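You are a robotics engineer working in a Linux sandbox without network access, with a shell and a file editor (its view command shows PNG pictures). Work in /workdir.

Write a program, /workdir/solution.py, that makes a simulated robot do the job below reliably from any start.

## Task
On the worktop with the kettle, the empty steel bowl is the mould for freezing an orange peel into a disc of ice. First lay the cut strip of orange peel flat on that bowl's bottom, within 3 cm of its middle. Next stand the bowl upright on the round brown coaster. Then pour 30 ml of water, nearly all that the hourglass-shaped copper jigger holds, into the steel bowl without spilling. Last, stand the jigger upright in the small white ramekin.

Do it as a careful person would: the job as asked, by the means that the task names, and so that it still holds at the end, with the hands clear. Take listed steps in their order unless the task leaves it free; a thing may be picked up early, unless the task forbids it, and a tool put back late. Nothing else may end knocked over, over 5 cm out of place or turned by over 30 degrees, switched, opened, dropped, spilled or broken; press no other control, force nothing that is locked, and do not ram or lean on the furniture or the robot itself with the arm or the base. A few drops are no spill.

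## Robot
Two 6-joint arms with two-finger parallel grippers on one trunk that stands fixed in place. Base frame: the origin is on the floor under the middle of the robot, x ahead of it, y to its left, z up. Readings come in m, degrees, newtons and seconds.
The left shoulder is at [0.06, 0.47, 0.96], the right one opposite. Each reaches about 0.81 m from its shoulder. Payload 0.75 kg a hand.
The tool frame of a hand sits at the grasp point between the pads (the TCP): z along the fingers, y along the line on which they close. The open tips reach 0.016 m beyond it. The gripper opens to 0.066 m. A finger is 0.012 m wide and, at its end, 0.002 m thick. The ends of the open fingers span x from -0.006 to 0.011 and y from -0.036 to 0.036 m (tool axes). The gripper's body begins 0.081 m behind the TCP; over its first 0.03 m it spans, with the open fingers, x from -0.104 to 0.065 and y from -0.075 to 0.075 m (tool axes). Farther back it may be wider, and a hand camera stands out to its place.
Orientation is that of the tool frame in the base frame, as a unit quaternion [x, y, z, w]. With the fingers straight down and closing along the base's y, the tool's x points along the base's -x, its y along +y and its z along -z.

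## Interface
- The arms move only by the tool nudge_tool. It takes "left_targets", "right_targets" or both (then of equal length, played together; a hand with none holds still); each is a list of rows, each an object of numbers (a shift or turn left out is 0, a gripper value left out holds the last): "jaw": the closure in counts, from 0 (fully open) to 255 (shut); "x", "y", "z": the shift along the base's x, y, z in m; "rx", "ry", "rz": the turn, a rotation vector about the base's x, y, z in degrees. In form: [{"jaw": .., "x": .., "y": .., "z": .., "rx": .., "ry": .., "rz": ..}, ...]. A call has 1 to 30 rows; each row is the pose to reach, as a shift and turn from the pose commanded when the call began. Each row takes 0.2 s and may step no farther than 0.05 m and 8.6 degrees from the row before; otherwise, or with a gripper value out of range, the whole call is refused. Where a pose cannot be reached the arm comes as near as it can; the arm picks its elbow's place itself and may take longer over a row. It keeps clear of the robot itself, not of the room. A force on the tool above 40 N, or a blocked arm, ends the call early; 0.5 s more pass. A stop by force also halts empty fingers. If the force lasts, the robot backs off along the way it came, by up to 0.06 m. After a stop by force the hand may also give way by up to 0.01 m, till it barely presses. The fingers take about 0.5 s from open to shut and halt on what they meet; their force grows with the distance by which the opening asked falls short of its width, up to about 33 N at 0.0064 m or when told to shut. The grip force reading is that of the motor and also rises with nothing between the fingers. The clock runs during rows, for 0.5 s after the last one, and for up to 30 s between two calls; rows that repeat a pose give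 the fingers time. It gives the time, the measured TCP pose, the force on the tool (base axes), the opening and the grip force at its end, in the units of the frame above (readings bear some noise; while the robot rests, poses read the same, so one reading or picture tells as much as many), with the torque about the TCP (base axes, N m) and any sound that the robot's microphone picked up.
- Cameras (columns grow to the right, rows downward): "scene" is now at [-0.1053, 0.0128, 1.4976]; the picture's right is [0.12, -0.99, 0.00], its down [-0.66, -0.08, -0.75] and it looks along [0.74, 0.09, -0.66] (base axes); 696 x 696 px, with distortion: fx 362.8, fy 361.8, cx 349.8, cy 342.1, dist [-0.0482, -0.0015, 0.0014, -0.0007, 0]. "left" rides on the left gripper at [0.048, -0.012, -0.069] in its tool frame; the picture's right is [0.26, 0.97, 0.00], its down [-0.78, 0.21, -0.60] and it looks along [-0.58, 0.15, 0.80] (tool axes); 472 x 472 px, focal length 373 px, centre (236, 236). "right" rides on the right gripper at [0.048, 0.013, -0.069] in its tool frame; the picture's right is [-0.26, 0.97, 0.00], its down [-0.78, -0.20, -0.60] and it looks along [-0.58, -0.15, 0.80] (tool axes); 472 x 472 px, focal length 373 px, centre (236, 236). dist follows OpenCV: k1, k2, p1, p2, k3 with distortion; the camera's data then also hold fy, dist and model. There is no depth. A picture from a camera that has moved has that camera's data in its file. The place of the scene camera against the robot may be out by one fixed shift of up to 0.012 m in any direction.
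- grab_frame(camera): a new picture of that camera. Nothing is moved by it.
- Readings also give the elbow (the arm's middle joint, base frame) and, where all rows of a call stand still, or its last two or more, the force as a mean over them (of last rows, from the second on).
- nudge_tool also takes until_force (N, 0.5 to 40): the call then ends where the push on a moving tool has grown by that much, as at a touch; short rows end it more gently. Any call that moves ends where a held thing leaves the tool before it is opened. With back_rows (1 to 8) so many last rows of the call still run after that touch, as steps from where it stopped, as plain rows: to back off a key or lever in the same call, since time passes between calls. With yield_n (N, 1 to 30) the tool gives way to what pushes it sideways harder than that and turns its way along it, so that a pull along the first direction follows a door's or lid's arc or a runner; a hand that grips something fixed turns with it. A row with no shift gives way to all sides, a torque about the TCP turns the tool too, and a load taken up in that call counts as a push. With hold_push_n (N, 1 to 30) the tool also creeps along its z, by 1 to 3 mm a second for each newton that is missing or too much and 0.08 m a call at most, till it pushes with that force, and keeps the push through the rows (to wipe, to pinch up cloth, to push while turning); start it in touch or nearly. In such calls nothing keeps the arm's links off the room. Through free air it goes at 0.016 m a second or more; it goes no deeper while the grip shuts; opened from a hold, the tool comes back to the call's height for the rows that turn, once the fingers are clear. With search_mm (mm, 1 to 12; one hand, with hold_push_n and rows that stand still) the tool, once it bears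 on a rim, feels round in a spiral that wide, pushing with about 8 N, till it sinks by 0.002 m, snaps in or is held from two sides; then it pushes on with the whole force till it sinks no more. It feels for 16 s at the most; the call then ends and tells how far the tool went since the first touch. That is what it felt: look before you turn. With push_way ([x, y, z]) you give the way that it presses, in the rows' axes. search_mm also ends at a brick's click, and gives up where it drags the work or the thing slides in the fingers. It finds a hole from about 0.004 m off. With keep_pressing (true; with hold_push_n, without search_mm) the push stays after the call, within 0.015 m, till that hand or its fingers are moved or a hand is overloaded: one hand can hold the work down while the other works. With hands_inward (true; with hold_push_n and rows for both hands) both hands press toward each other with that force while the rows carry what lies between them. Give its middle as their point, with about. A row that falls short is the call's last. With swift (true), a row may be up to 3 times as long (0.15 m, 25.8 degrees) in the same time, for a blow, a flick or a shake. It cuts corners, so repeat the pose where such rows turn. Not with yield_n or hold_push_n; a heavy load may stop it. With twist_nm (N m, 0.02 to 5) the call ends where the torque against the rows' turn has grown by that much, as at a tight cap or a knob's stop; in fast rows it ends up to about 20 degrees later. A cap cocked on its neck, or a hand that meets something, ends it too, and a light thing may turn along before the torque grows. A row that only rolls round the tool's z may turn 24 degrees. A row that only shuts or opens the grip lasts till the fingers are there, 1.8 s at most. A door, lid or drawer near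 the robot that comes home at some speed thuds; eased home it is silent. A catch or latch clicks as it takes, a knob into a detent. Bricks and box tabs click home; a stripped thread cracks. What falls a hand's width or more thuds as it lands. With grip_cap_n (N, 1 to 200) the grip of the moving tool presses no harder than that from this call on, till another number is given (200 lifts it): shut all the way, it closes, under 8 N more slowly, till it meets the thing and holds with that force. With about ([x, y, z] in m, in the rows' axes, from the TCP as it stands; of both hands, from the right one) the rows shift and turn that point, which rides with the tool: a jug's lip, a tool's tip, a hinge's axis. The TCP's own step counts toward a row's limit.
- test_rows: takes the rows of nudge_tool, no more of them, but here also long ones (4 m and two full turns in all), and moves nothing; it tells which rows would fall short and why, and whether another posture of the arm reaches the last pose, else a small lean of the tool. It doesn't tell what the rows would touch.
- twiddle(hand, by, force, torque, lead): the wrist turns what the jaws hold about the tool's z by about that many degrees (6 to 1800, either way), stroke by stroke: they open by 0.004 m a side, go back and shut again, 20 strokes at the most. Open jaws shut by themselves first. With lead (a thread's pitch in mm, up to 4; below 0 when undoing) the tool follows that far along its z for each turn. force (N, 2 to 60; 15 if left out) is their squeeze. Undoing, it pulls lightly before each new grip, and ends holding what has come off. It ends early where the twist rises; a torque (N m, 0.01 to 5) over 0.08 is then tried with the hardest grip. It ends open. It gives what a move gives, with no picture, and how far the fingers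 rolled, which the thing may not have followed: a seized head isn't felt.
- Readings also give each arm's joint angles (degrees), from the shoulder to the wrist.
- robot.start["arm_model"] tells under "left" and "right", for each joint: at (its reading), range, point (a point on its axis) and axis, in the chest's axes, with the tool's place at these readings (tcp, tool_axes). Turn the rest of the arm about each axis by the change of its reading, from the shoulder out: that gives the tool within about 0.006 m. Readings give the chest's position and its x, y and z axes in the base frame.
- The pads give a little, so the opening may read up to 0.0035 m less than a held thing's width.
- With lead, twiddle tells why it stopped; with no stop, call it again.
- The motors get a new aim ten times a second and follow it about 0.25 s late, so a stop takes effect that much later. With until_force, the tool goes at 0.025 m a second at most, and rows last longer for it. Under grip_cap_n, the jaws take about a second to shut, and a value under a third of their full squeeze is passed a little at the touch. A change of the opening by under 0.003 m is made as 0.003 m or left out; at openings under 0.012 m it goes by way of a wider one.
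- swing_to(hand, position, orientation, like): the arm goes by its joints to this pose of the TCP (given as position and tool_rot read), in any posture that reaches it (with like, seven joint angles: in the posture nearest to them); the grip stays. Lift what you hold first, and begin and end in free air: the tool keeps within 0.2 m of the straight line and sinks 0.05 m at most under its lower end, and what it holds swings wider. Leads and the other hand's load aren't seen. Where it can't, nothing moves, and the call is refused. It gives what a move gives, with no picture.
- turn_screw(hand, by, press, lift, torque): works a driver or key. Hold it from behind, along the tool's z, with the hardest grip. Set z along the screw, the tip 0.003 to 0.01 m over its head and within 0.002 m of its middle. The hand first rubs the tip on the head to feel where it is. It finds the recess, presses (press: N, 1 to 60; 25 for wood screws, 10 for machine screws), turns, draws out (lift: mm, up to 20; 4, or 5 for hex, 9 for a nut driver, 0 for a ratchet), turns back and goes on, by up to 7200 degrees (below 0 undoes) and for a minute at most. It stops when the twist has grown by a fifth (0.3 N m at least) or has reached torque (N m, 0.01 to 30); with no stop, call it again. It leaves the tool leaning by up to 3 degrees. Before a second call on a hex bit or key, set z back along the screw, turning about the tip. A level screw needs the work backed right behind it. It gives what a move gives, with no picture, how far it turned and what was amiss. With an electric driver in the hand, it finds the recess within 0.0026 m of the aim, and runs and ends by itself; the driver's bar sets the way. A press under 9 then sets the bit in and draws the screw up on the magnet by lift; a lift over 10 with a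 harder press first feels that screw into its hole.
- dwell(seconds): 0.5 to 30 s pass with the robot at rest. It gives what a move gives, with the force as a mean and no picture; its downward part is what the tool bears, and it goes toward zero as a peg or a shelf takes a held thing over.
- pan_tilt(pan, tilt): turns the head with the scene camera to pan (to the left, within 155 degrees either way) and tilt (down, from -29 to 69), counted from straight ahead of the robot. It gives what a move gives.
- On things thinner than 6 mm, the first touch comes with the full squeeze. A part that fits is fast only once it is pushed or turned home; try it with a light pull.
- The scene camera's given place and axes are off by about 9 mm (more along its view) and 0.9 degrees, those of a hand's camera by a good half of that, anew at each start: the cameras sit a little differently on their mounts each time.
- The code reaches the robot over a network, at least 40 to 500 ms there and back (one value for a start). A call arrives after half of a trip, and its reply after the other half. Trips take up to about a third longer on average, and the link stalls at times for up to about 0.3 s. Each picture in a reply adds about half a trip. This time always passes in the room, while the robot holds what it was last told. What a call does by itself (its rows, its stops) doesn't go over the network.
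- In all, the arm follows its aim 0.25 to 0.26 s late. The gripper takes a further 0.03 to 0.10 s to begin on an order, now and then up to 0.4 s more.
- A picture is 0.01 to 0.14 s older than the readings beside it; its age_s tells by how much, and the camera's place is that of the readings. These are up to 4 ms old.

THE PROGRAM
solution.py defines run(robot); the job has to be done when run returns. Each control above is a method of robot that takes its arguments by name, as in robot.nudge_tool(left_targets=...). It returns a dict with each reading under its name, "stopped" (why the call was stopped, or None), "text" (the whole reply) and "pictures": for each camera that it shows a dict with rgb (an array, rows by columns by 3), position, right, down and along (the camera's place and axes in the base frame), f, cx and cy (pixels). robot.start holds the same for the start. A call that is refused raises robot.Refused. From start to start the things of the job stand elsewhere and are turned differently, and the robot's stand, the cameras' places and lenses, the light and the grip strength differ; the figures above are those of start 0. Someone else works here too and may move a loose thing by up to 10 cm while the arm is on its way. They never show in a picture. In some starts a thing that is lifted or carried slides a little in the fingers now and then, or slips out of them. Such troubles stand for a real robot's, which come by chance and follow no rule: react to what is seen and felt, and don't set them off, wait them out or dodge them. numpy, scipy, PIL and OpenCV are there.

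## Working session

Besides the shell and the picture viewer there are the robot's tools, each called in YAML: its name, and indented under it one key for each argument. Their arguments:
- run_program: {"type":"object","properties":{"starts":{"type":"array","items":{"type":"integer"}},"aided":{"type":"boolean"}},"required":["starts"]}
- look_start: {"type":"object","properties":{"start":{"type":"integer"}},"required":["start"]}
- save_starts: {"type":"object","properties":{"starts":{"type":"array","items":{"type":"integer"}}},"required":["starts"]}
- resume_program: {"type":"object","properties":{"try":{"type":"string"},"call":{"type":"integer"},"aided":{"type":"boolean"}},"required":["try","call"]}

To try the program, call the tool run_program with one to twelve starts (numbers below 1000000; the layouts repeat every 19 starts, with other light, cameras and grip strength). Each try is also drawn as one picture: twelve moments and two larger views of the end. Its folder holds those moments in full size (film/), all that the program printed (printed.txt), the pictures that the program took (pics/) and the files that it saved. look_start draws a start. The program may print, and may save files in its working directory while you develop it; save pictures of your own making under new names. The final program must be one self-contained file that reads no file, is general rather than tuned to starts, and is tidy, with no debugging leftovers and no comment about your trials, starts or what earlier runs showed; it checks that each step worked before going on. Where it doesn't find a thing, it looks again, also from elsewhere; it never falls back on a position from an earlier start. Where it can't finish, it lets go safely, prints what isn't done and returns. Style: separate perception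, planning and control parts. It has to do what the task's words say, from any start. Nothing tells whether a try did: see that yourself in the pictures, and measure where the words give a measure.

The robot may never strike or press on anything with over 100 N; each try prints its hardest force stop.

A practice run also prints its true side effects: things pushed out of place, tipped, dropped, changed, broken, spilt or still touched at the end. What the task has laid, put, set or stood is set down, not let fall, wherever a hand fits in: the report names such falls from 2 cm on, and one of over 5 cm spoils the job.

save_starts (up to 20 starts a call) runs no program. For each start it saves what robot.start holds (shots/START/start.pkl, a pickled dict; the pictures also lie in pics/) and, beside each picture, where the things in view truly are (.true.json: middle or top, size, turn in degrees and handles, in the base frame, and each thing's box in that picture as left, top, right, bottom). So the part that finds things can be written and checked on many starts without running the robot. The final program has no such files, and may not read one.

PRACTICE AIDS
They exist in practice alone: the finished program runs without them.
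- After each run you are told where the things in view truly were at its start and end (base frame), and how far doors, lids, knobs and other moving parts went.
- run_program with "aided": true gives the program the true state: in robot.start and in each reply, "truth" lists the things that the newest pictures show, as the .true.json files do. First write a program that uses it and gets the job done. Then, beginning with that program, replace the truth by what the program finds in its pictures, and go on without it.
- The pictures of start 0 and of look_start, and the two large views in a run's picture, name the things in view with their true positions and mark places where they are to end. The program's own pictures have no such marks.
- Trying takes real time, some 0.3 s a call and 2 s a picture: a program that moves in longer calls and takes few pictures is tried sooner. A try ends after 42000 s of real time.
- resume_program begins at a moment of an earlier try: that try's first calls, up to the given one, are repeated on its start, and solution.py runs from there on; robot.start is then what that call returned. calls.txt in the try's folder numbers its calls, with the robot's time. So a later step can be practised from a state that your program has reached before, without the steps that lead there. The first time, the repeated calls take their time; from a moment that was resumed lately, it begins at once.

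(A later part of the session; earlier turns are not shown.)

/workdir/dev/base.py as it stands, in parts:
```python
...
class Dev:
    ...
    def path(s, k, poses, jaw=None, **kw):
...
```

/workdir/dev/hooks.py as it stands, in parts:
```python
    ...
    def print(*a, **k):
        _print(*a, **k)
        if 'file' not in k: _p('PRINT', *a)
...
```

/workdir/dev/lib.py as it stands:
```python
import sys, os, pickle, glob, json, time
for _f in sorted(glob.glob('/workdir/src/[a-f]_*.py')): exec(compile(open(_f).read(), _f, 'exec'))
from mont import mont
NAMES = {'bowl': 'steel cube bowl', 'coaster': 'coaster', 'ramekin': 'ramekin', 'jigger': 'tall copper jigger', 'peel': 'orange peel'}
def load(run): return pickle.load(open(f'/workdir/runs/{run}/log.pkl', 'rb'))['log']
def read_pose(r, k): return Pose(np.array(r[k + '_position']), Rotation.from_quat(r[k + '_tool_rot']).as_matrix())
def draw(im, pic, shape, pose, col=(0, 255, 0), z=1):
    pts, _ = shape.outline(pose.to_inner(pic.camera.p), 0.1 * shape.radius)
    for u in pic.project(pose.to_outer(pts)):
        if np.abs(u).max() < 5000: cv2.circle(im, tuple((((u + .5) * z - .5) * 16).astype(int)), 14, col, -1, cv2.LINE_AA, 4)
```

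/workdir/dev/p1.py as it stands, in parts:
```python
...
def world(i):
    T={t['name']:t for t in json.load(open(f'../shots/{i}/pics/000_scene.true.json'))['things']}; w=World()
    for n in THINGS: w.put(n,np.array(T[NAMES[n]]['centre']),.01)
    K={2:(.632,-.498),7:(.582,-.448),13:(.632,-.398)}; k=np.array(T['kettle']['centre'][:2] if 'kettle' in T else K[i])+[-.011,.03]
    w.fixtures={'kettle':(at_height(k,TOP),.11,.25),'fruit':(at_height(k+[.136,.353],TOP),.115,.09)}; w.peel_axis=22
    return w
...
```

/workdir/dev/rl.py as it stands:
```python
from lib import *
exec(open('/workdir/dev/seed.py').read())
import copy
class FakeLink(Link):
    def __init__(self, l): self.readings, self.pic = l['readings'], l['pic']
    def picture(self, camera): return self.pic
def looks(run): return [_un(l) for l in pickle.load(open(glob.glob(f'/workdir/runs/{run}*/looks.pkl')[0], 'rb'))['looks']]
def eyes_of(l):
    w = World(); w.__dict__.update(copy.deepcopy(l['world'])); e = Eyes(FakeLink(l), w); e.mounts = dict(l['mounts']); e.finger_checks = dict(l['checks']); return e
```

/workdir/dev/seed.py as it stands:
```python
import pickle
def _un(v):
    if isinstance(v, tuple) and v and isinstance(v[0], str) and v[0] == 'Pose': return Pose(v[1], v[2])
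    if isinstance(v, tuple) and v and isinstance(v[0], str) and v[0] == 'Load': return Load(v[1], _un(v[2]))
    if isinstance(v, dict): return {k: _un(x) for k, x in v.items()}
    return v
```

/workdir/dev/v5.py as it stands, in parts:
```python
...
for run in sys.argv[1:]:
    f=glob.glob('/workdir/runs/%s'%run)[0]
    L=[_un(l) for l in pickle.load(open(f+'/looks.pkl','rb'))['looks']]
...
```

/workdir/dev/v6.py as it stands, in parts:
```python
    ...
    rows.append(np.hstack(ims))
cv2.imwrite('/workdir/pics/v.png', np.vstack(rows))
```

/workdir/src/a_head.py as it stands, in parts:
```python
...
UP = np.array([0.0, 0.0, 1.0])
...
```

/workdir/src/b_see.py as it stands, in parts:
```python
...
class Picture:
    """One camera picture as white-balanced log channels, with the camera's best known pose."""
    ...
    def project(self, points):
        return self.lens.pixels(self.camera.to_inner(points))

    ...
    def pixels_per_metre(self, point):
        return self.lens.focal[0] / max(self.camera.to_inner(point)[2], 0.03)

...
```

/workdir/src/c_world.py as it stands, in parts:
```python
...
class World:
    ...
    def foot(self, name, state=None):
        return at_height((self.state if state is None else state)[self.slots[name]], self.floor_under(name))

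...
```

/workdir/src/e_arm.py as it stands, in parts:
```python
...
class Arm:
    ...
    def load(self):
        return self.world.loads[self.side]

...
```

```bash
cd /workdir; cat > dev/v7.py <<'E'
import sys; sys.path.insert(0,'/workdir/dev')
from rl import *
from rl import _un
tiles=[]
for f in sorted(sum([glob.glob('/workdir/runs/%s'%r) for r in sys.argv[1:]],[])):
    L=[_un(l) for l in pickle.load(open(f+'/looks.pkl','rb'))['looks']]
    post=[l for l in L if l['wanted']==('ramekin',) and l['camera']=='scene']
    if not post: continue
    l=post[0]
    ref=[k for k in L if k['wanted']==('jigger',) and k['camera']=='scene' and 60<k['call']<l['call']][0]
    e=eyes_of(l); P=Picture(l['pic']); c=P.project(e.world.foot('bowl')).astype(int)
    a,b=(np.log(cv2.GaussianBlur(np.asarray(x['pic']['rgb']).astype(np.float32).mean(2),(0,0),0.8)+5) for x in (ref,l))
    D=b-a; D-=np.median(D[c[1]-60:c[1]+80,c[0]-120:c[0]+120])
    im=np.clip(150+700*D,0,255).astype(np.uint8)
    im=np.pad(im,200)[c[1]+200-150:c[1]+200+90,c[0]+200-150:c[0]+200+150]
    im=cv2.resize(im,None,fx=1.6,fy=1.6,interpolation=cv2.INTER_CUBIC)
    cv2.putText(im,f[-3:],(5,25),0,0.9,0,2); tiles.append(im)
while len(tiles)%4: tiles.append(tiles[0]*0)
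cv2.imwrite('/workdir/pics/v.png',np.vstack([np.hstack(tiles[i:i+4]) for i in range(0,len(tiles),4)]))
E
python3 dev/v7.py '038*'
```

```text
(no output)
```

View /workdir/pics/v.png

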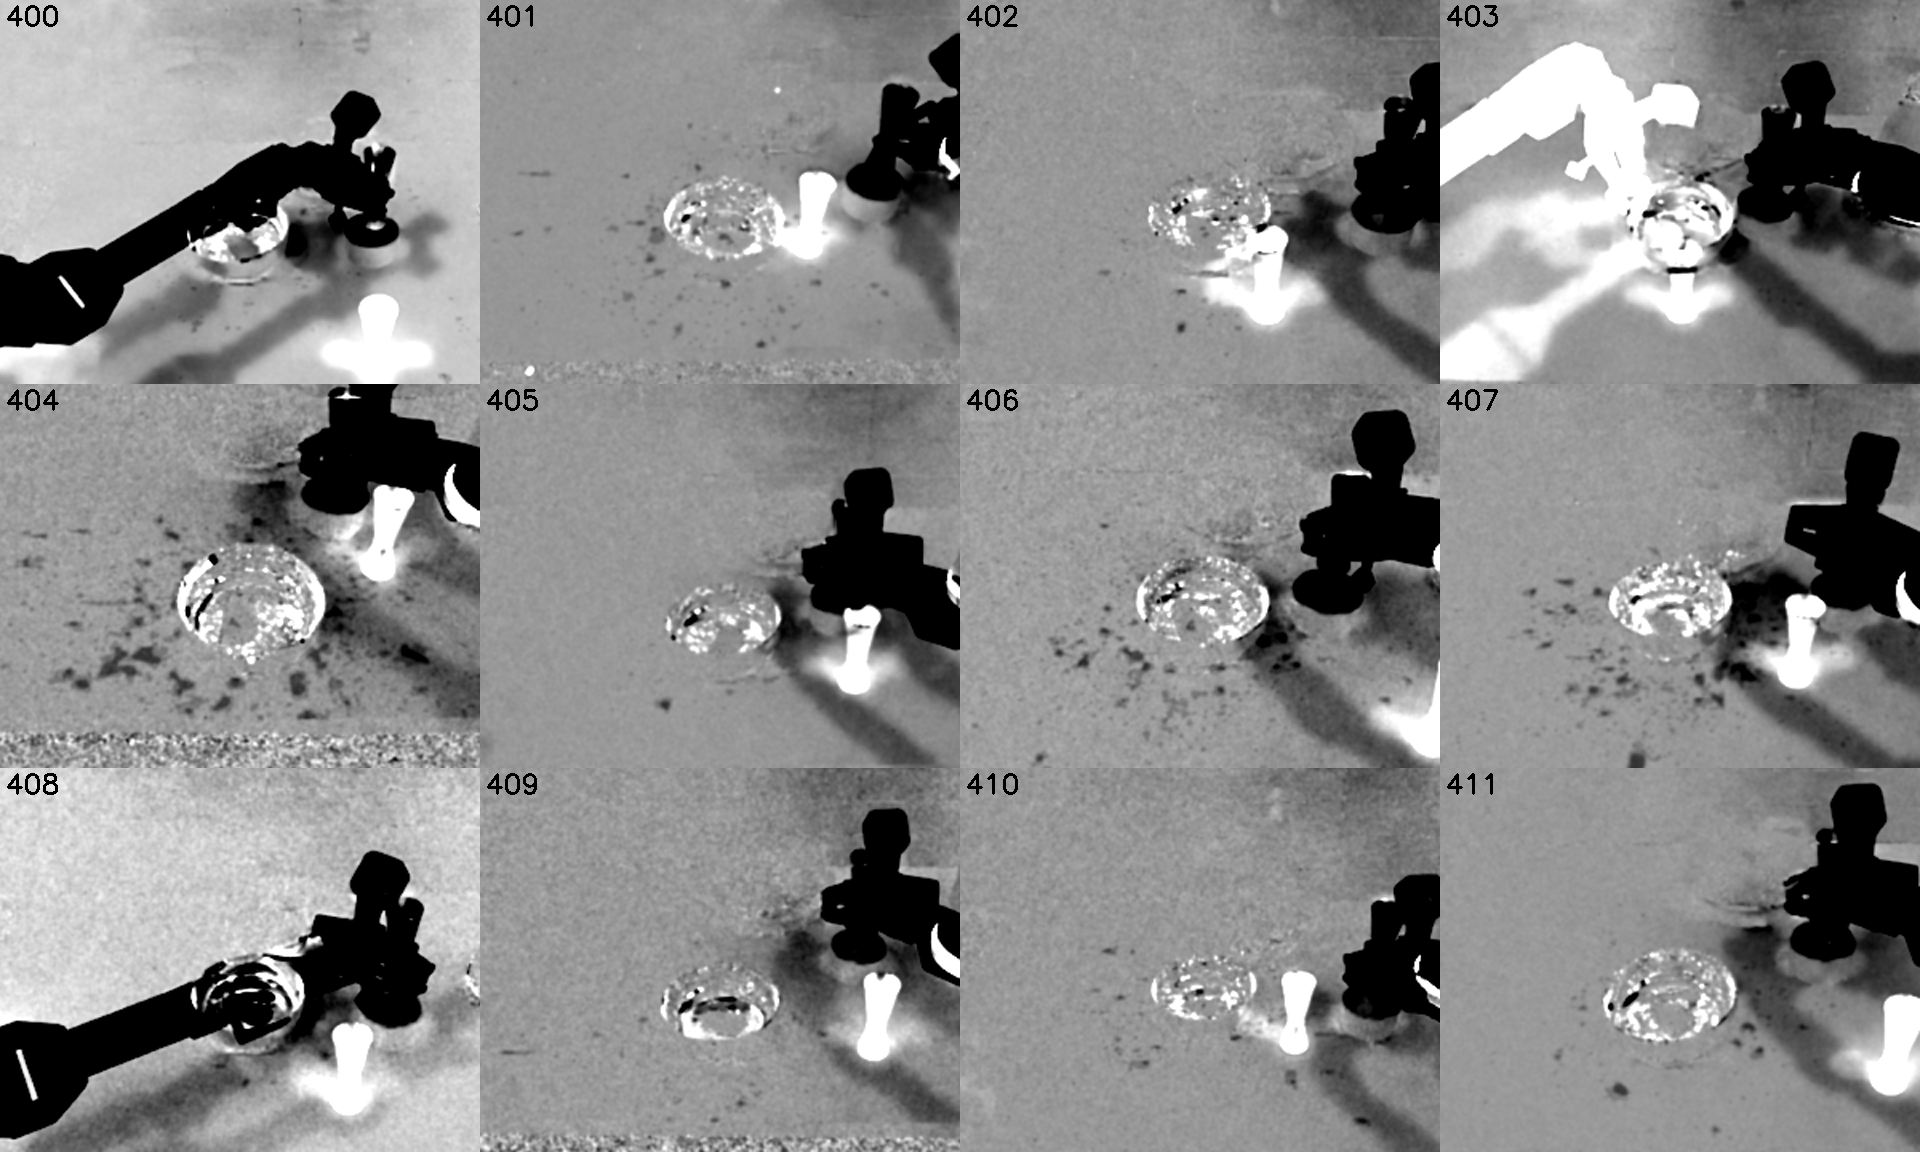

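```bash
cd /workdir; python3 dev/v7.py '036_start3*' '035_start4' '035_start13' '035_start16'
```

```text
(no output)
```

View /workdir/pics/v.png

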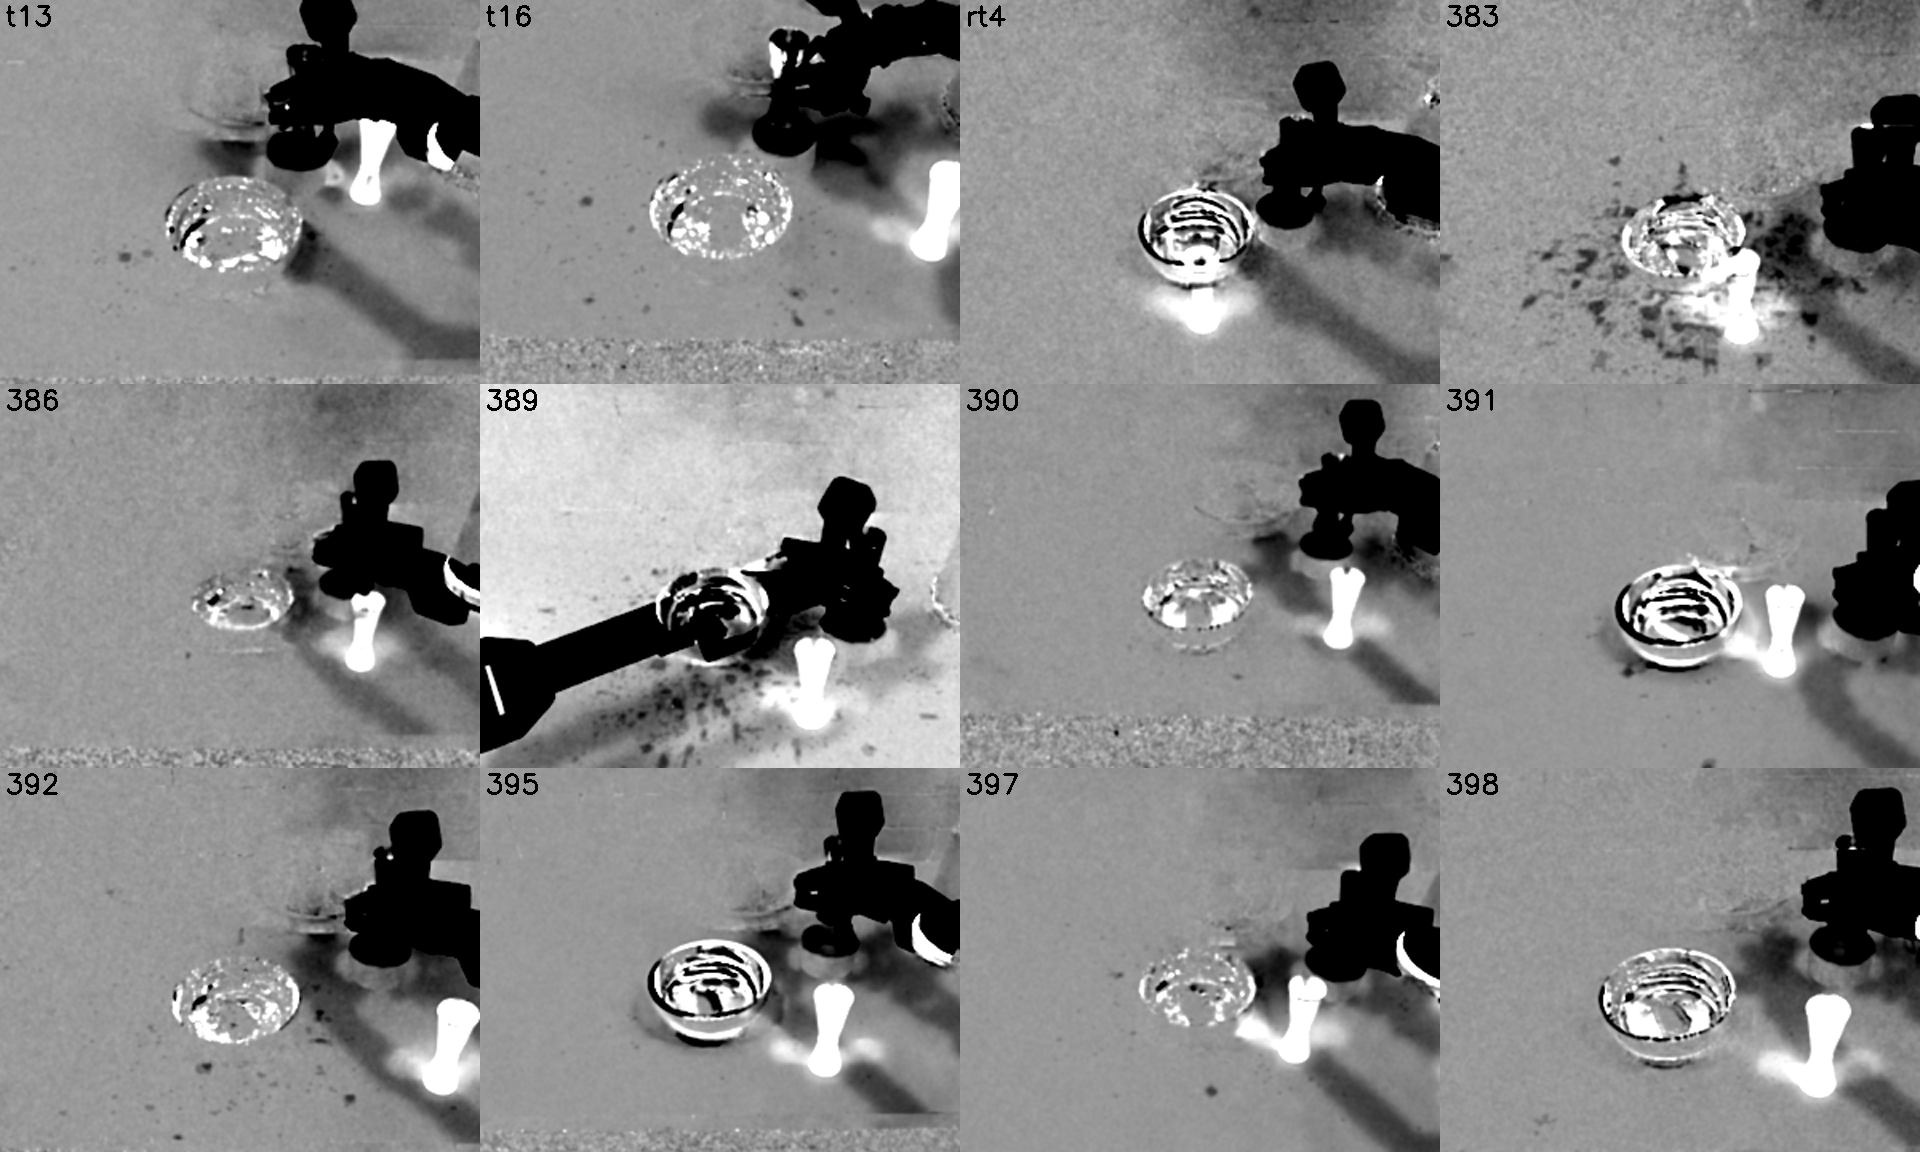

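```bash
cd /workdir; cat > dev/v8.py <<'E'
import sys, pickle, glob, cv2, numpy as np
tiles=[]
for f in sorted(glob.glob('/workdir/runs/034_start*'), key=lambda f: open(f+'/printed.txt').readline()):
    S=pickle.load(open(f+'/shots.pkl','rb'))
    g=lambda im: np.log(cv2.GaussianBlur(im.astype(np.float32).mean(2),(0,0),1.2)+5)
    P=sorted(glob.glob(f+'/pics/*_scene.png'))
    a,b=(g(cv2.imread(p)) for p in P[-2:])
    D=b-a; D-=np.median(D[262:425,160:400])
    im=np.clip(150+700*D,0,255).astype(np.uint8)[196:436,157:457]
    im=cv2.resize(im,None,fx=1.6,fy=1.6,interpolation=cv2.INTER_CUBIC)
    cv2.putText(im,f.split('start')[1]+' '+open(f+'/printed.txt').readline()[8:-1],(5,25),0,0.7,0,2); tiles.append(im)
cv2.imwrite('/workdir/pics/v.png',np.vstack([np.hstack(tiles[i:i+4]) for i in range(0,len(tiles),4)]))
E
python3 dev/v8.py; cp pics/v.png pics/w.png; python3 dev/v7.py 035_start1 035_start2 035_start5 035_start8 035_start9 035_start14 035_start0 035_start6
```

```text
(no output)
```

View /workdir/pics/w.png

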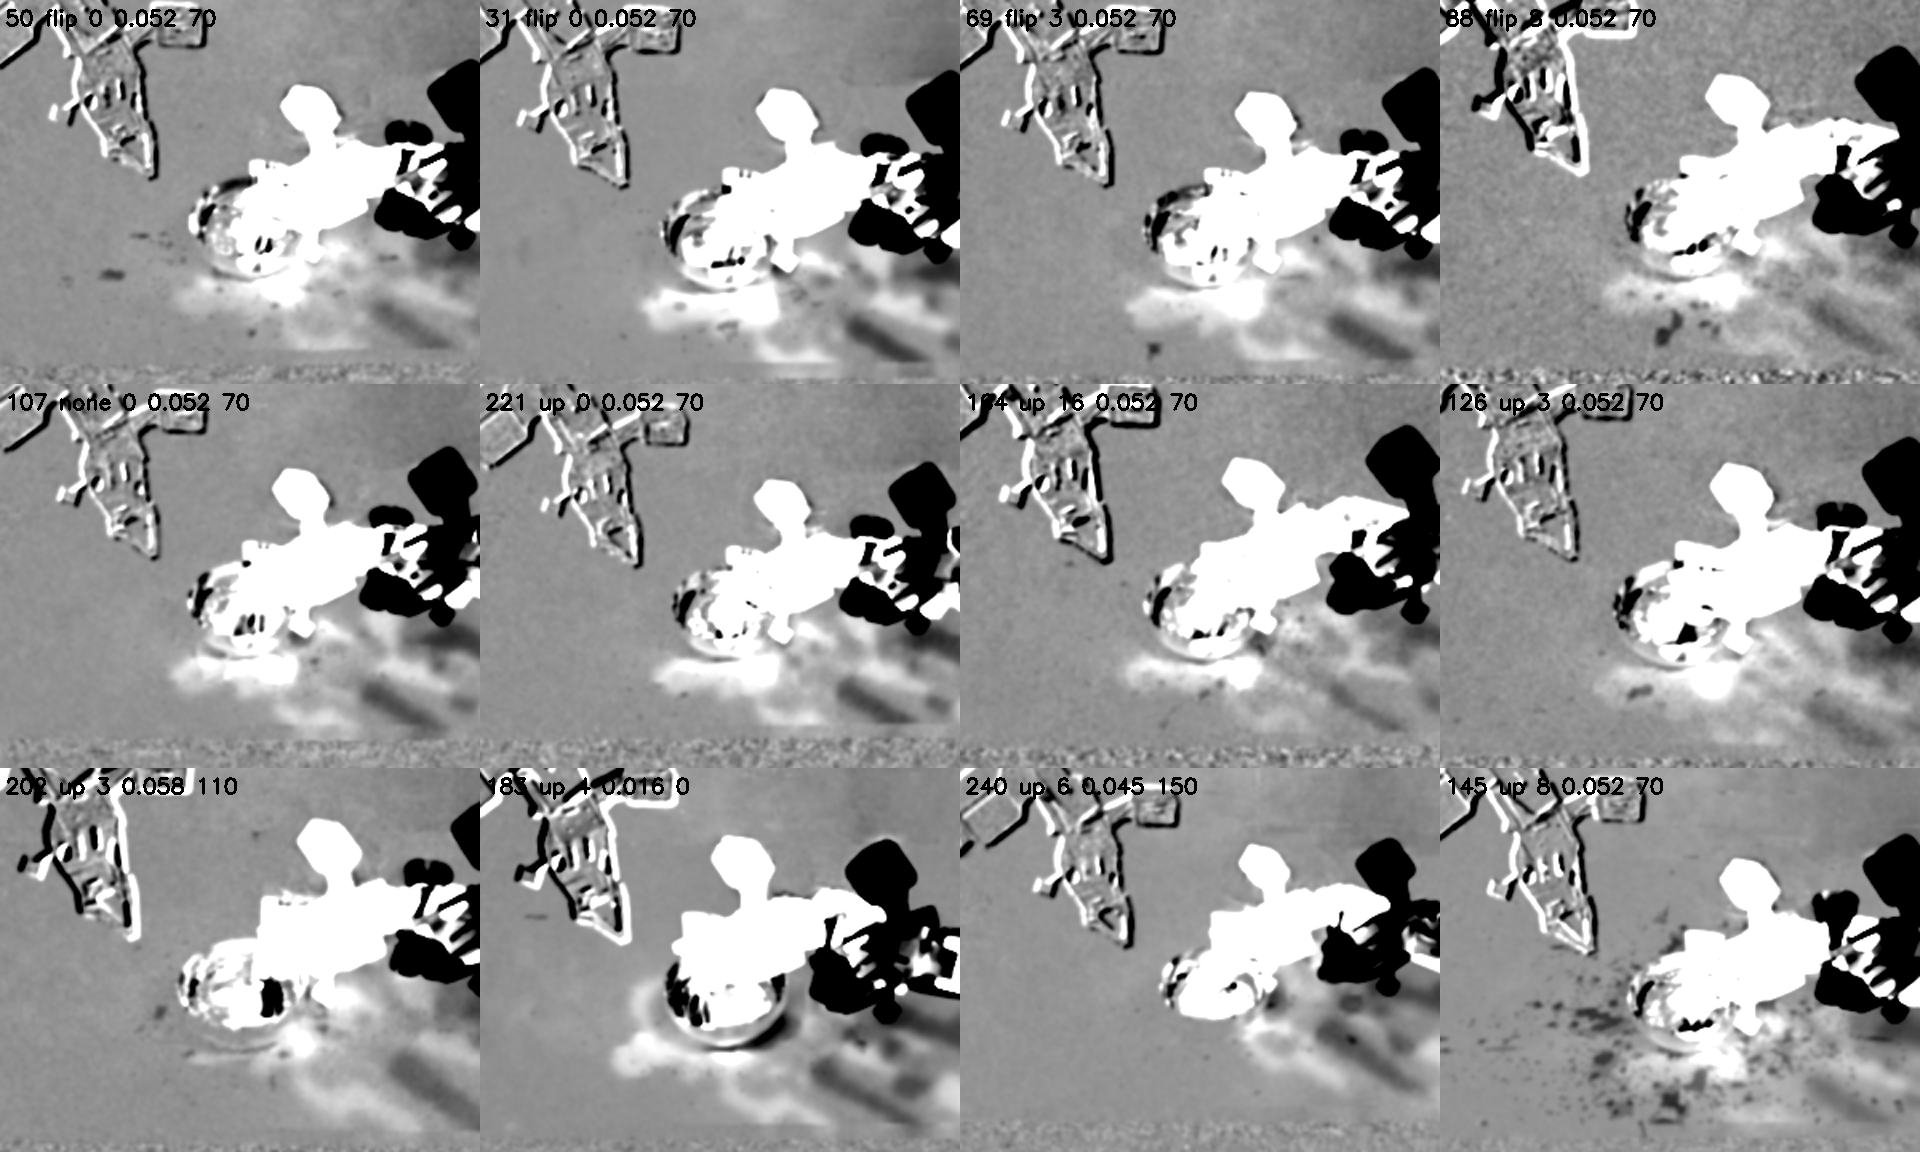

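View /workdir/pics/v.png

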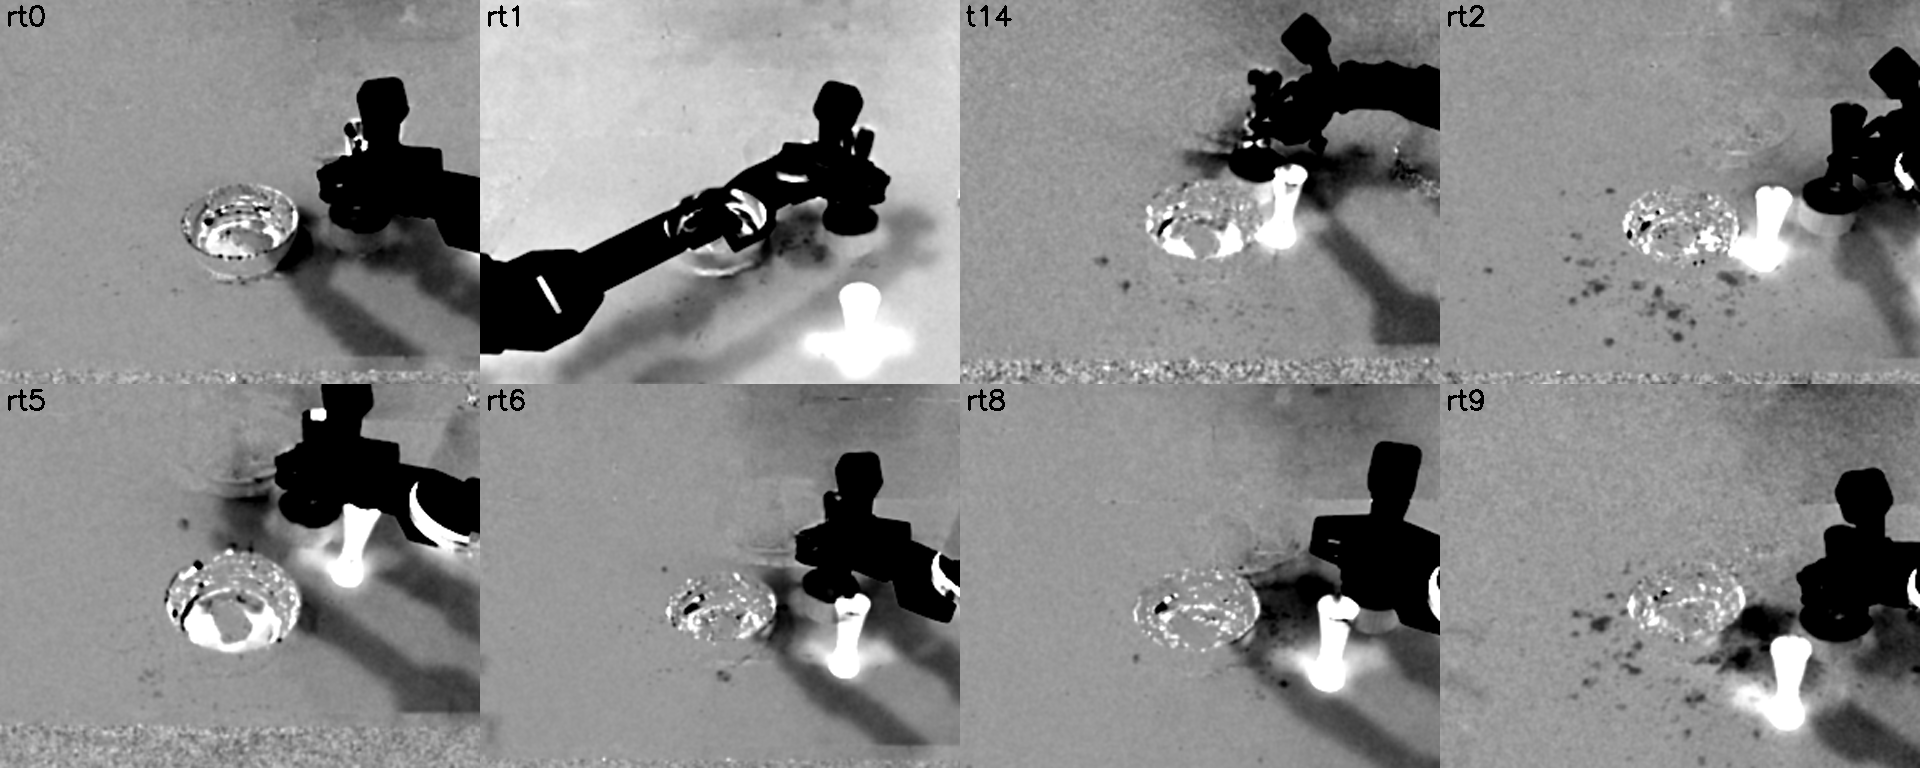

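```bash
cd /workdir; cat > dev/v9.py <<'E'
import sys, pickle, glob, cv2, numpy as np
rows=[]
for run in sys.argv[1:]:
    S=pickle.load(open('/workdir/runs/034_start%s/shots.pkl'%run,'rb')); ims=[]
    for t,im in S[-8:]:
        im=np.ascontiguousarray(im[40:220,160:360,::-1]); im=cv2.resize(im,None,fx=2.4,fy=2.4,interpolation=cv2.INTER_CUBIC)
        im = np.clip(im * (150 / np.percentile(im, 80)), 0, 255).astype(np.uint8)
        cv2.putText(im,'%s t%.1f %s'%(run,t,open('/workdir/runs/034_start%s/printed.txt'%run).readline()[8:-1]),(3,14),0,0.5,(255,0,0),1); ims.append(im)
    rows+= [np.hstack(ims[:4]),np.hstack(ims[4:])]
cv2.imwrite('/workdir/pics/v.png', np.vstack(rows))
E
python3 dev/v9.py 126 221
```

```text
(no output)
```

View /workdir/pics/v.png

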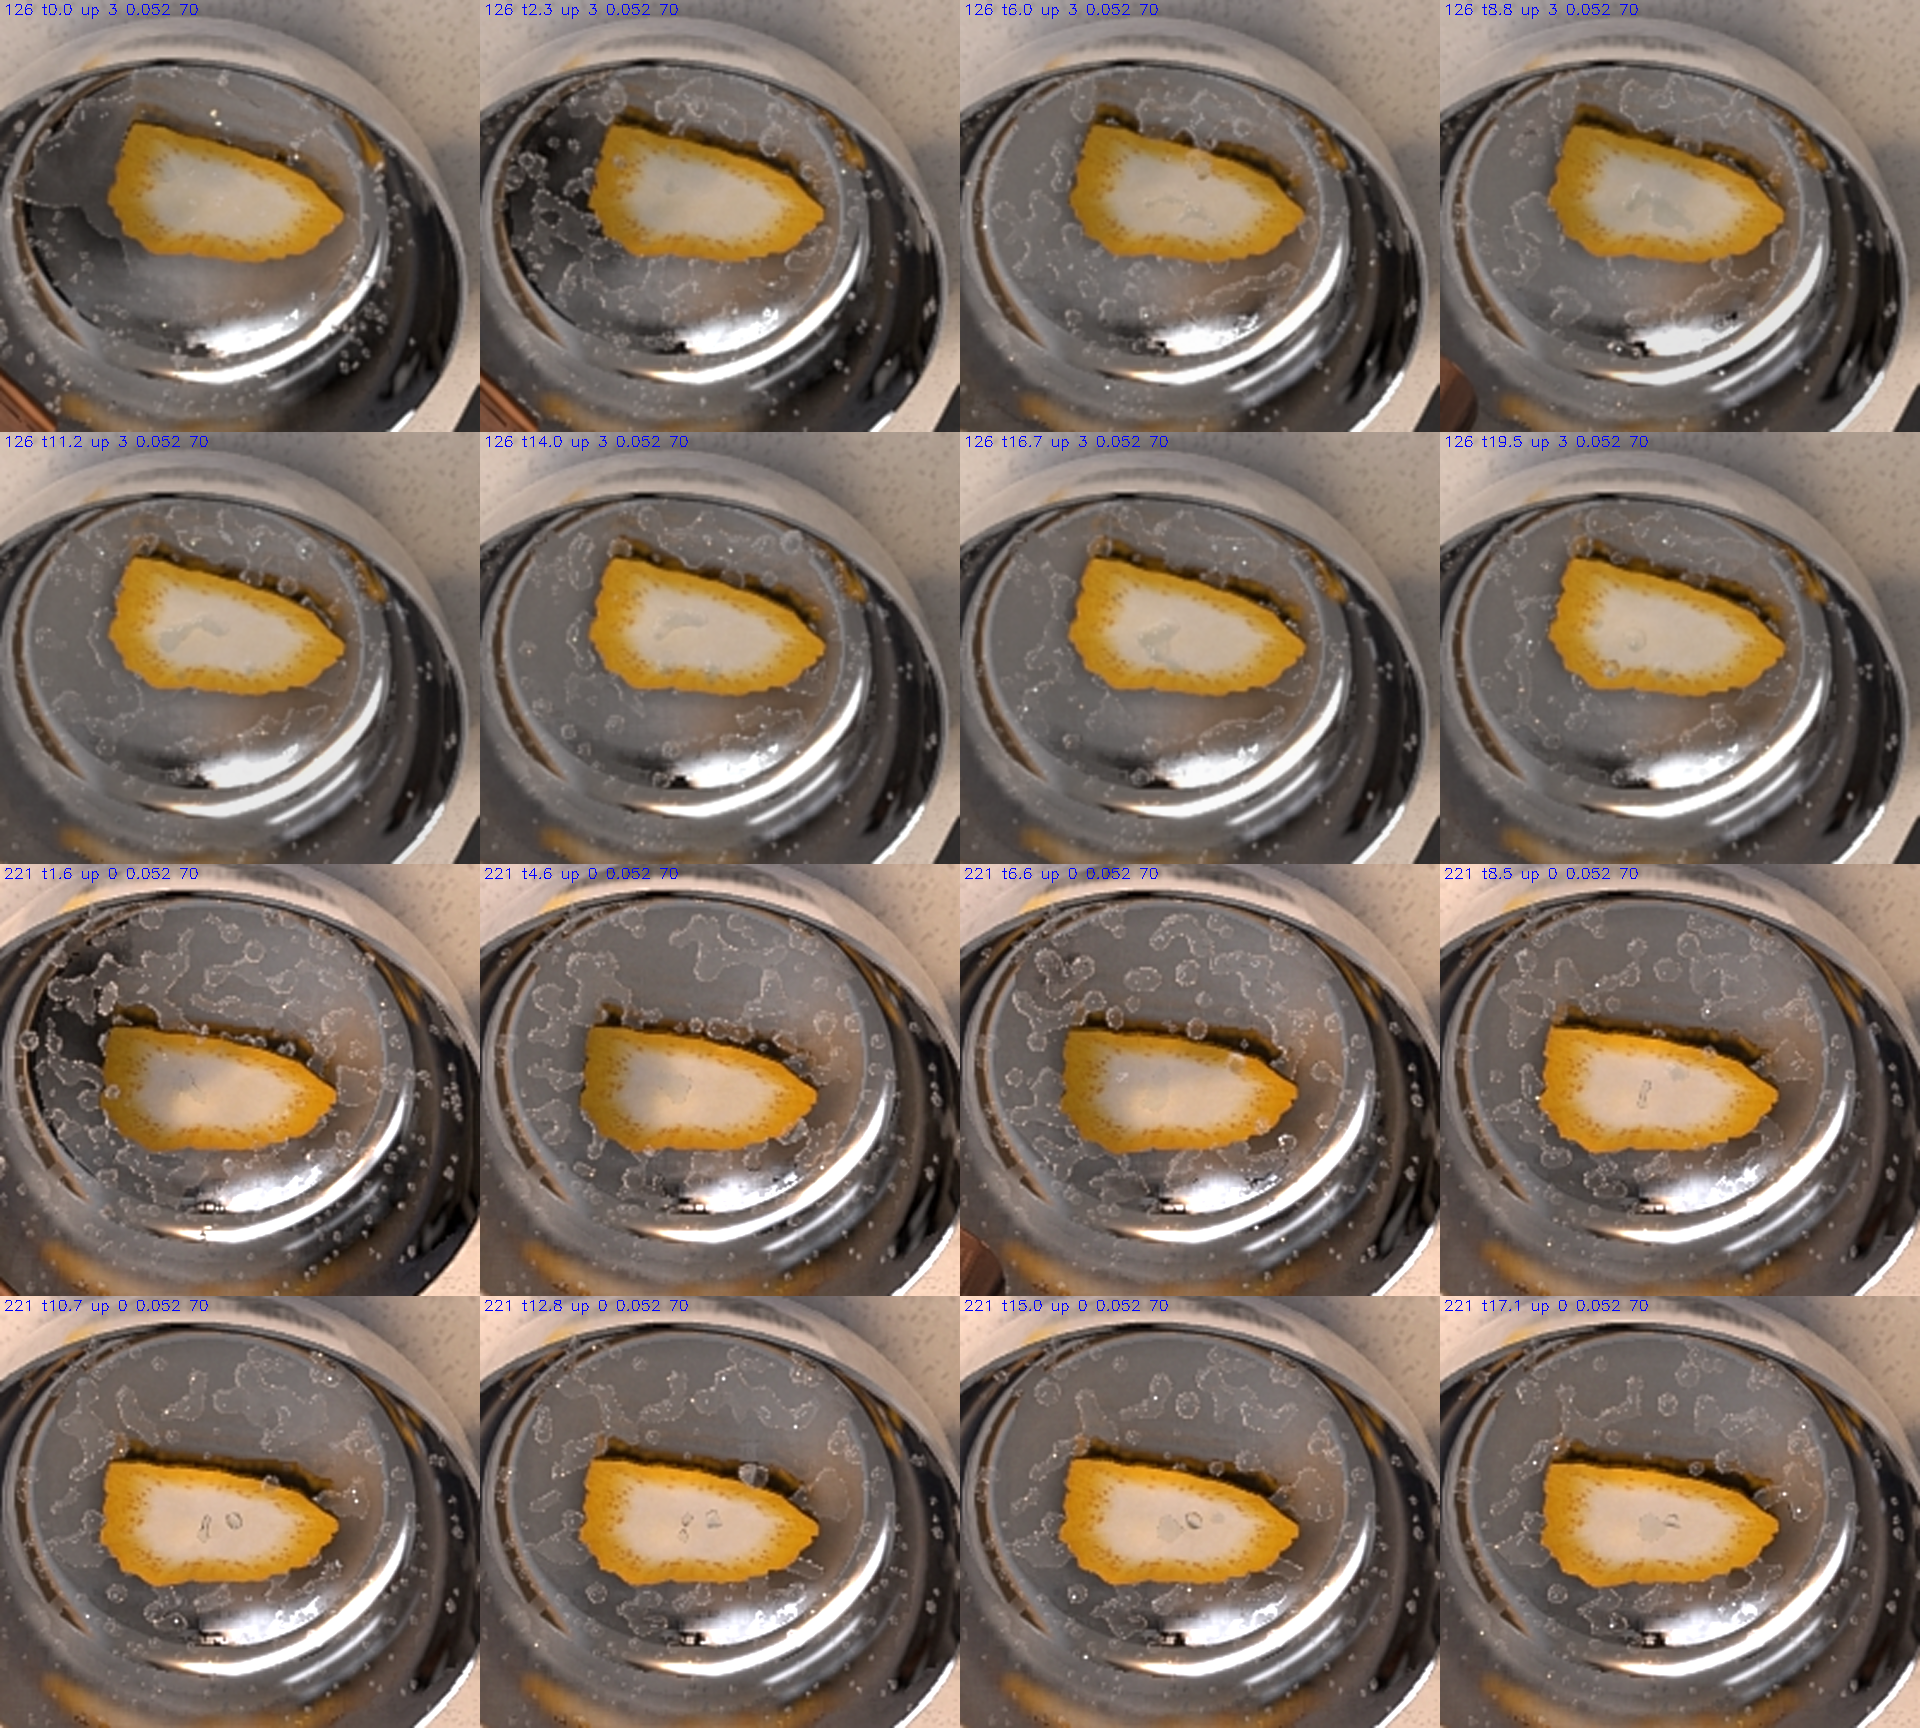

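```bash
cd /workdir; grep -h "snap" runs/034_start183/dev.txt | head -2 | cut -c1-900; python3 - <<'E'
import re, numpy as np
for r in (183,240,126,221,145,164,202,31,88):
    print('==',r, open(f'/workdir/runs/034_start{r}/printed.txt').readline().strip())
    for line in open(f'/workdir/runs/034_start{r}/dev.txt'):
        if ' snap {' in line:
            d=eval(line[line.index('{'):line.rindex('}')+1])
            c=np.array(d['centre']); k=np.array(d['corners'])
            print(line[:line.index(']')+1], (c*1000).round(1), 'top',round(d['top_z']*1000,1),'tilt',d.get('tilt'),'yaw',d.get('yaw'), (k[:,2]*1000).round(1))
E
```

```text
[146 193s] snap {'name': 'orange peel', 'centre': [0.454, 0.084, 0.924], 'corners': [[0.485, 0.087, 0.925], [0.478, 0.107, 0.928], [0.423, 0.087, 0.926], [0.442, 0.06, 0.927]], 'top_z': 0.929} 31
[149 198s] snap {'name': 'orange peel', 'centre': [0.454, 0.084, 0.924], 'corners': [[0.485, 0.087, 0.925], [0.478, 0.107, 0.928], [0.423, 0.087, 0.926], [0.442, 0.06, 0.927]], 'top_z': 0.929} 73
== 183 variant up 4 0.016 0
[146 193s] [454.  84. 924.] top 929.0 tilt None yaw None [925. 928. 926. 927.]
[149 198s] [454.  84. 924.] top 929.0 tilt None yaw None [925. 928. 926. 927.]
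[151 200s] [454.  84. 924.] top 929.0 tilt None yaw None [925. 928. 926. 927.]
[153 203s] [454.  84. 924.] top 929.0 tilt None yaw None [925. 928. 926. 927.]
[155 206s] [454.  84. 924.] top 929.0 tilt None yaw None [925. 928. 926. 927.]
[157 208s] [454.  84. 924.] top 929.0 tilt None yaw None [925. 928. 926. 927.]
[159 210s] [454.  84. 924.] top 929.0 tilt None yaw None [925. 928. 926. 927.]
[161 213s] [454.  84. 924.] top 929.0 tilt None yaw None [925. 928. 926. 927.]
[163 216s] [454.  84. 924.] top 929.0 tilt None yaw None [925. 928. 926. 927.]
== 240 variant up 6 0.045 150
[137 172s] [455.  87. 924.] top 929.0 tilt None yaw None [925. 928. 926. 927.]
[140 176s] [455.  87. 924.] top 929.0 tilt None yaw None [925. 928. 926. 927.]
[142 180s] [455.  87. 924.] top 929.0 tilt None yaw None [925. 928. 926. 927.]
[143 180s] [455.  87. 924.] top 929.0 tilt None yaw None [925. 928. 926. 927.]
[145 182s] [455.  87. 924.] top 929.0 tilt None yaw None [925. 928. 926. 927.]
[147 185s] [455.  87. 924.] top 929.0 tilt None yaw None [925. 928. 926. 927.]
[149 187s] [455.  87. 924.] top 929.0 tilt None yaw None [925. 928. 926. 927.]
[151 190s] [455.  87. 924.] top 929.0 tilt None yaw None [925. 928. 926. 927.]
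[153 192s] [455.  87. 924.] top 929.0 tilt None yaw None [925. 928. 926. 927.]
[155 194s] [455.  87. 924.] top 929.0 tilt None yaw None [925. 928. 926. 927.]
[157 197s] [455.  87. 924.] top 929.0 tilt None yaw None [925. 928. 926. 927.]
== 126 variant up 3 0.052 70
[142 200s] [447. 105. 924.] top 929.0 tilt None yaw None [925. 928. 926. 927.]
[145 204s] [447. 105. 924.] top 929.0 tilt None yaw None [925. 928. 926. 927.]
[147 206s] [447. 105. 924.] top 929.0 tilt None yaw None [925. 928. 926. 927.]
[149 210s] [447. 105. 924.] top 929.0 tilt None yaw None [925. 928. 926. 927.]
[151 213s] [447. 105. 924.] top 929.0 tilt None yaw None [925. 928. 926. 927.]
[153 215s] [447. 105. 924.] top 929.0 tilt None yaw None [925. 928. 926. 927.]
[155 218s] [447. 105. 924.] top 929.0 tilt None yaw None [925. 928. 926. 927.]
[157 221s] [447. 105. 924.] top 929.0 tilt None yaw None [925. 928. 926. 927.]
[159 224s] [447. 105. 924.] top 929.0 tilt None yaw None [925. 928. 926. 927.]
== 221 variant up 0 0.052 70
[156 182s] [452.  86. 924.] top 929.0 tilt None yaw None [925. 928. 926. 927.]
[159 185s] [452.  86. 924.] top 929.0 tilt None yaw None [925. 928. 926. 927.]
[161 186s] [452.  86. 924.] top 929.0 tilt None yaw None [925. 928. 926. 927.]
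[163 189s] [452.  86. 924.] top 929.0 tilt None yaw None [925. 928. 926. 927.]
[165 191s] [452.  86. 924.] top 929.0 tilt None yaw None [925. 928. 926. 927.]
[167 193s] [452.  86. 924.] top 929.0 tilt None yaw None [925. 928. 926. 927.]
[169 195s] [452.  86. 924.] top 929.0 tilt None yaw None [925. 928. 926. 927.]
[171 198s] [452.  86. 924.] top 929.0 tilt None yaw None [925. 928. 926. 927.]
[173 200s] [452.  86. 924.] top 929.0 tilt None yaw None [925. 928. 926. 927.]
[175 202s] [452.  86. 924.] top 929.0 tilt None yaw None [925. 928. 926. 927.]
== 145 variant up 8 0.052 70
[182 225s] [460.  80. 924.] top 929.0 tilt None yaw None [925. 928. 926. 927.]
[185 230s] [460.  80. 924.] top 929.0 tilt None yaw None [925. 928. 926. 927.]
[187 235s] [460.  80. 924.] top 929.0 tilt None yaw None [925. 928. 926. 927.]
[188 235s] [460.  80. 924.] top 929.0 tilt None yaw None [925. 928. 926. 927.]
[190 237s] [460.  80. 924.] top 929.0 tilt None yaw None [924. 928. 926. 927.]
[192 240s] [460.  80. 924.] top 929.0 tilt None yaw None [925. 928. 926. 927.]
[194 242s] [460.  80. 924.] top 929.0 tilt None yaw None [925. 928. 926. 927.]
[196 244s] [460.  80. 924.] top 929.0 tilt None yaw None [925. 928. 926. 927.]
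[198 247s] [460.  80. 924.] top 929.0 tilt None yaw None [925. 928. 926. 927.]
[200 249s] [460.  80. 924.] top 929.0 tilt None yaw None [925. 928. 926. 927.]
[202 252s] [460.  80. 924.] top 929.0 tilt None yaw None [925. 928. 926. 927.]
[204 254s] [460.  80. 924.] top 929.0 tilt None yaw None [925. 928. 926. 927.]
== 164 variant up 16 0.052 70
[152 193s] [452.  94. 924.] top 929.0 tilt None yaw None [925. 928. 926. 927.]
[155 199s] [452.  94. 924.] top 929.0 tilt None yaw None [925. 928. 926. 927.]
[157 204s] [452.  94. 924.] top 929.0 tilt None yaw None [925. 928. 926. 927.]
[159 209s] [452.  94. 924.] top 929.0 tilt None yaw None [925. 928. 926. 927.]
[161 214s] [452.  94. 924.] top 929.0 tilt None yaw None [925. 928. 926. 927.]
[162 214s] [452.  94. 924.] top 929.0 tilt None yaw None [925. 928. 926. 927.]
[164 216s] [452.  94. 924.] top 929.0 tilt None yaw None [925. 928. 926. 927.]
[166 219s] [452.  94. 924.] top 929.0 tilt None yaw None [925. 928. 926. 927.]
[168 222s] [452.  94. 924.] top 929.0 tilt None yaw None [925. 928. 926. 927.]
[170 224s] [452.  94. 924.] top 929.0 tilt None yaw None [925. 928. 926. 927.]
[172 226s] [452.  94. 924.] top 929.0 tilt None yaw None [925. 928. 926. 927.]
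[174 229s] [452.  94. 924.] top 929.0 tilt None yaw None [925. 928. 926. 927.]
[176 231s] [452.  94. 924.] top 929.0 tilt None yaw None [925. 928. 926. 927.]
== 202 variant up 3 0.058 110
[156 214s] [450.  87. 924.] top 929.0 tilt None yaw None [925. 928. 926. 927.]
[159 218s] [450.  87. 924.] top 929.0 tilt None yaw None [925. 928. 926. 927.]
[161 221s] [450.  87. 924.] top 929.0 tilt None yaw None [925. 928. 926. 927.]
[163 224s] [450.  87. 924.] top 929.0 tilt None yaw None [925. 928. 926. 927.]
[165 226s] [450.  87. 924.] top 929.0 tilt None yaw None [925. 928. 926. 927.]
[167 229s] [450.  87. 924.] top 929.0 tilt None yaw None [925. 928. 926. 927.]
[169 232s] [450.  87. 924.] top 929.0 tilt None yaw None [925. 928. 926. 927.]
[171 234s] [450.  87. 924.] top 929.0 tilt None yaw None [925. 928. 926. 927.]
[173 237s] [450.  87. 924.] top 929.0 tilt None yaw None [925. 928. 926. 927.]
== 31 variant flip 0 0.052 70
[280 426s] [452.  87. 924.] top 928.0 tilt None yaw None [922. 922. 924. 922.]
[283 430s] [452.  87. 924.] top 928.0 tilt None yaw None [922. 922. 924. 922.]
[285 433s] [452.  87. 924.] top 928.0 tilt None yaw None [922. 922. 924. 922.]
[287 437s] [452.  87. 924.] top 928.0 tilt None yaw None [922. 922. 924. 922.]
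[289 439s] [452.  87. 924.] top 928.0 tilt None yaw None [922. 922. 924. 922.]
[291 442s] [452.  87. 924.] top 928.0 tilt None yaw None [922. 922. 924. 922.]
[293 445s] [452.  87. 924.] top 928.0 tilt None yaw None [922. 922. 924. 922.]
[295 448s] [452.  87. 924.] top 928.0 tilt None yaw None [922. 922. 924. 922.]
== 88 variant flip 8 0.052 70
[328 436s] [454.  87. 924.] top 929.0 tilt None yaw None [927. 925. 928. 926.]
[331 441s] [454.  87. 924.] top 929.0 tilt None yaw None [927. 925. 928. 926.]
[333 446s] [454.  87. 924.] top 929.0 tilt None yaw None [927. 925. 928. 926.]
[334 446s] [454.  87. 924.] top 929.0 tilt None yaw None [927. 925. 928. 926.]
[336 448s] [454.  87. 924.] top 929.0 tilt None yaw None [927. 925. 928. 926.]
[338 452s] [454.  87. 924.] top 929.0 tilt None yaw None [927. 925. 928. 926.]
[340 454s] [454.  87. 924.] top 929.0 tilt None yaw None [927. 925. 928. 926.]
[342 456s] [454.  87. 924.] top 929.0 tilt None yaw None [927. 925. 928. 926.]
[344 459s] [454.  87. 924.] top 929.0 tilt None yaw None [927. 925. 928. 926.]
[346 461s] [454.  87. 924.] top 929.0 tilt None yaw None [927. 925. 928. 926.]
[348 464s] [454.  87. 924.] top 929.0 tilt None yaw None [927. 925. 928. 926.]
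```

```bash
cd /workdir; cat > dev/v10.py <<'E'
import sys; sys.path.insert(0,'/workdir/dev')
from rl import *
from rl import _un
tiles=[]
for f in sum([sorted(glob.glob('/workdir/runs/%s'%r)) for r in sys.argv[1:]],[]):
    L=[_un(l) for l in pickle.load(open(f+'/looks.pkl','rb'))['looks']]
    post=[l for l in L if l['wanted']==('ramekin',) and l['camera']=='scene']
    if not post: continue
    l=post[0]
    e=eyes_of(l); P=Picture(l['pic']); b=e.world.foot('bowl'); c=P.project(b+UP*0.035); z=380/(0.18*P.pixels_per_metre(b))
    im=cv2.warpAffine(np.ascontiguousarray(l['pic']['rgb'][...,::-1]),np.array([[z,0,190-z*c[0]],[0,z,150-z*c[1]]]),(380,300),flags=cv2.INTER_LANCZOS4)
    im=np.clip(im*(200/np.percentile(im,85)),0,255).astype(np.uint8)
    cv2.putText(im,f[-12:].replace('_start',' '),(5,20),0,0.6,(255,0,0),2); tiles.append(im)
while len(tiles)%5: tiles.append(tiles[0]*0)
cv2.imwrite('/workdir/pics/v.png',np.vstack([np.hstack(tiles[i:i+5]) for i in range(0,len(tiles),5)]))
E
python3 dev/v10.py '038*' '036_start3*' 035_start0 035_start4 035_start13 035_start16
```

```text
(no output)
```

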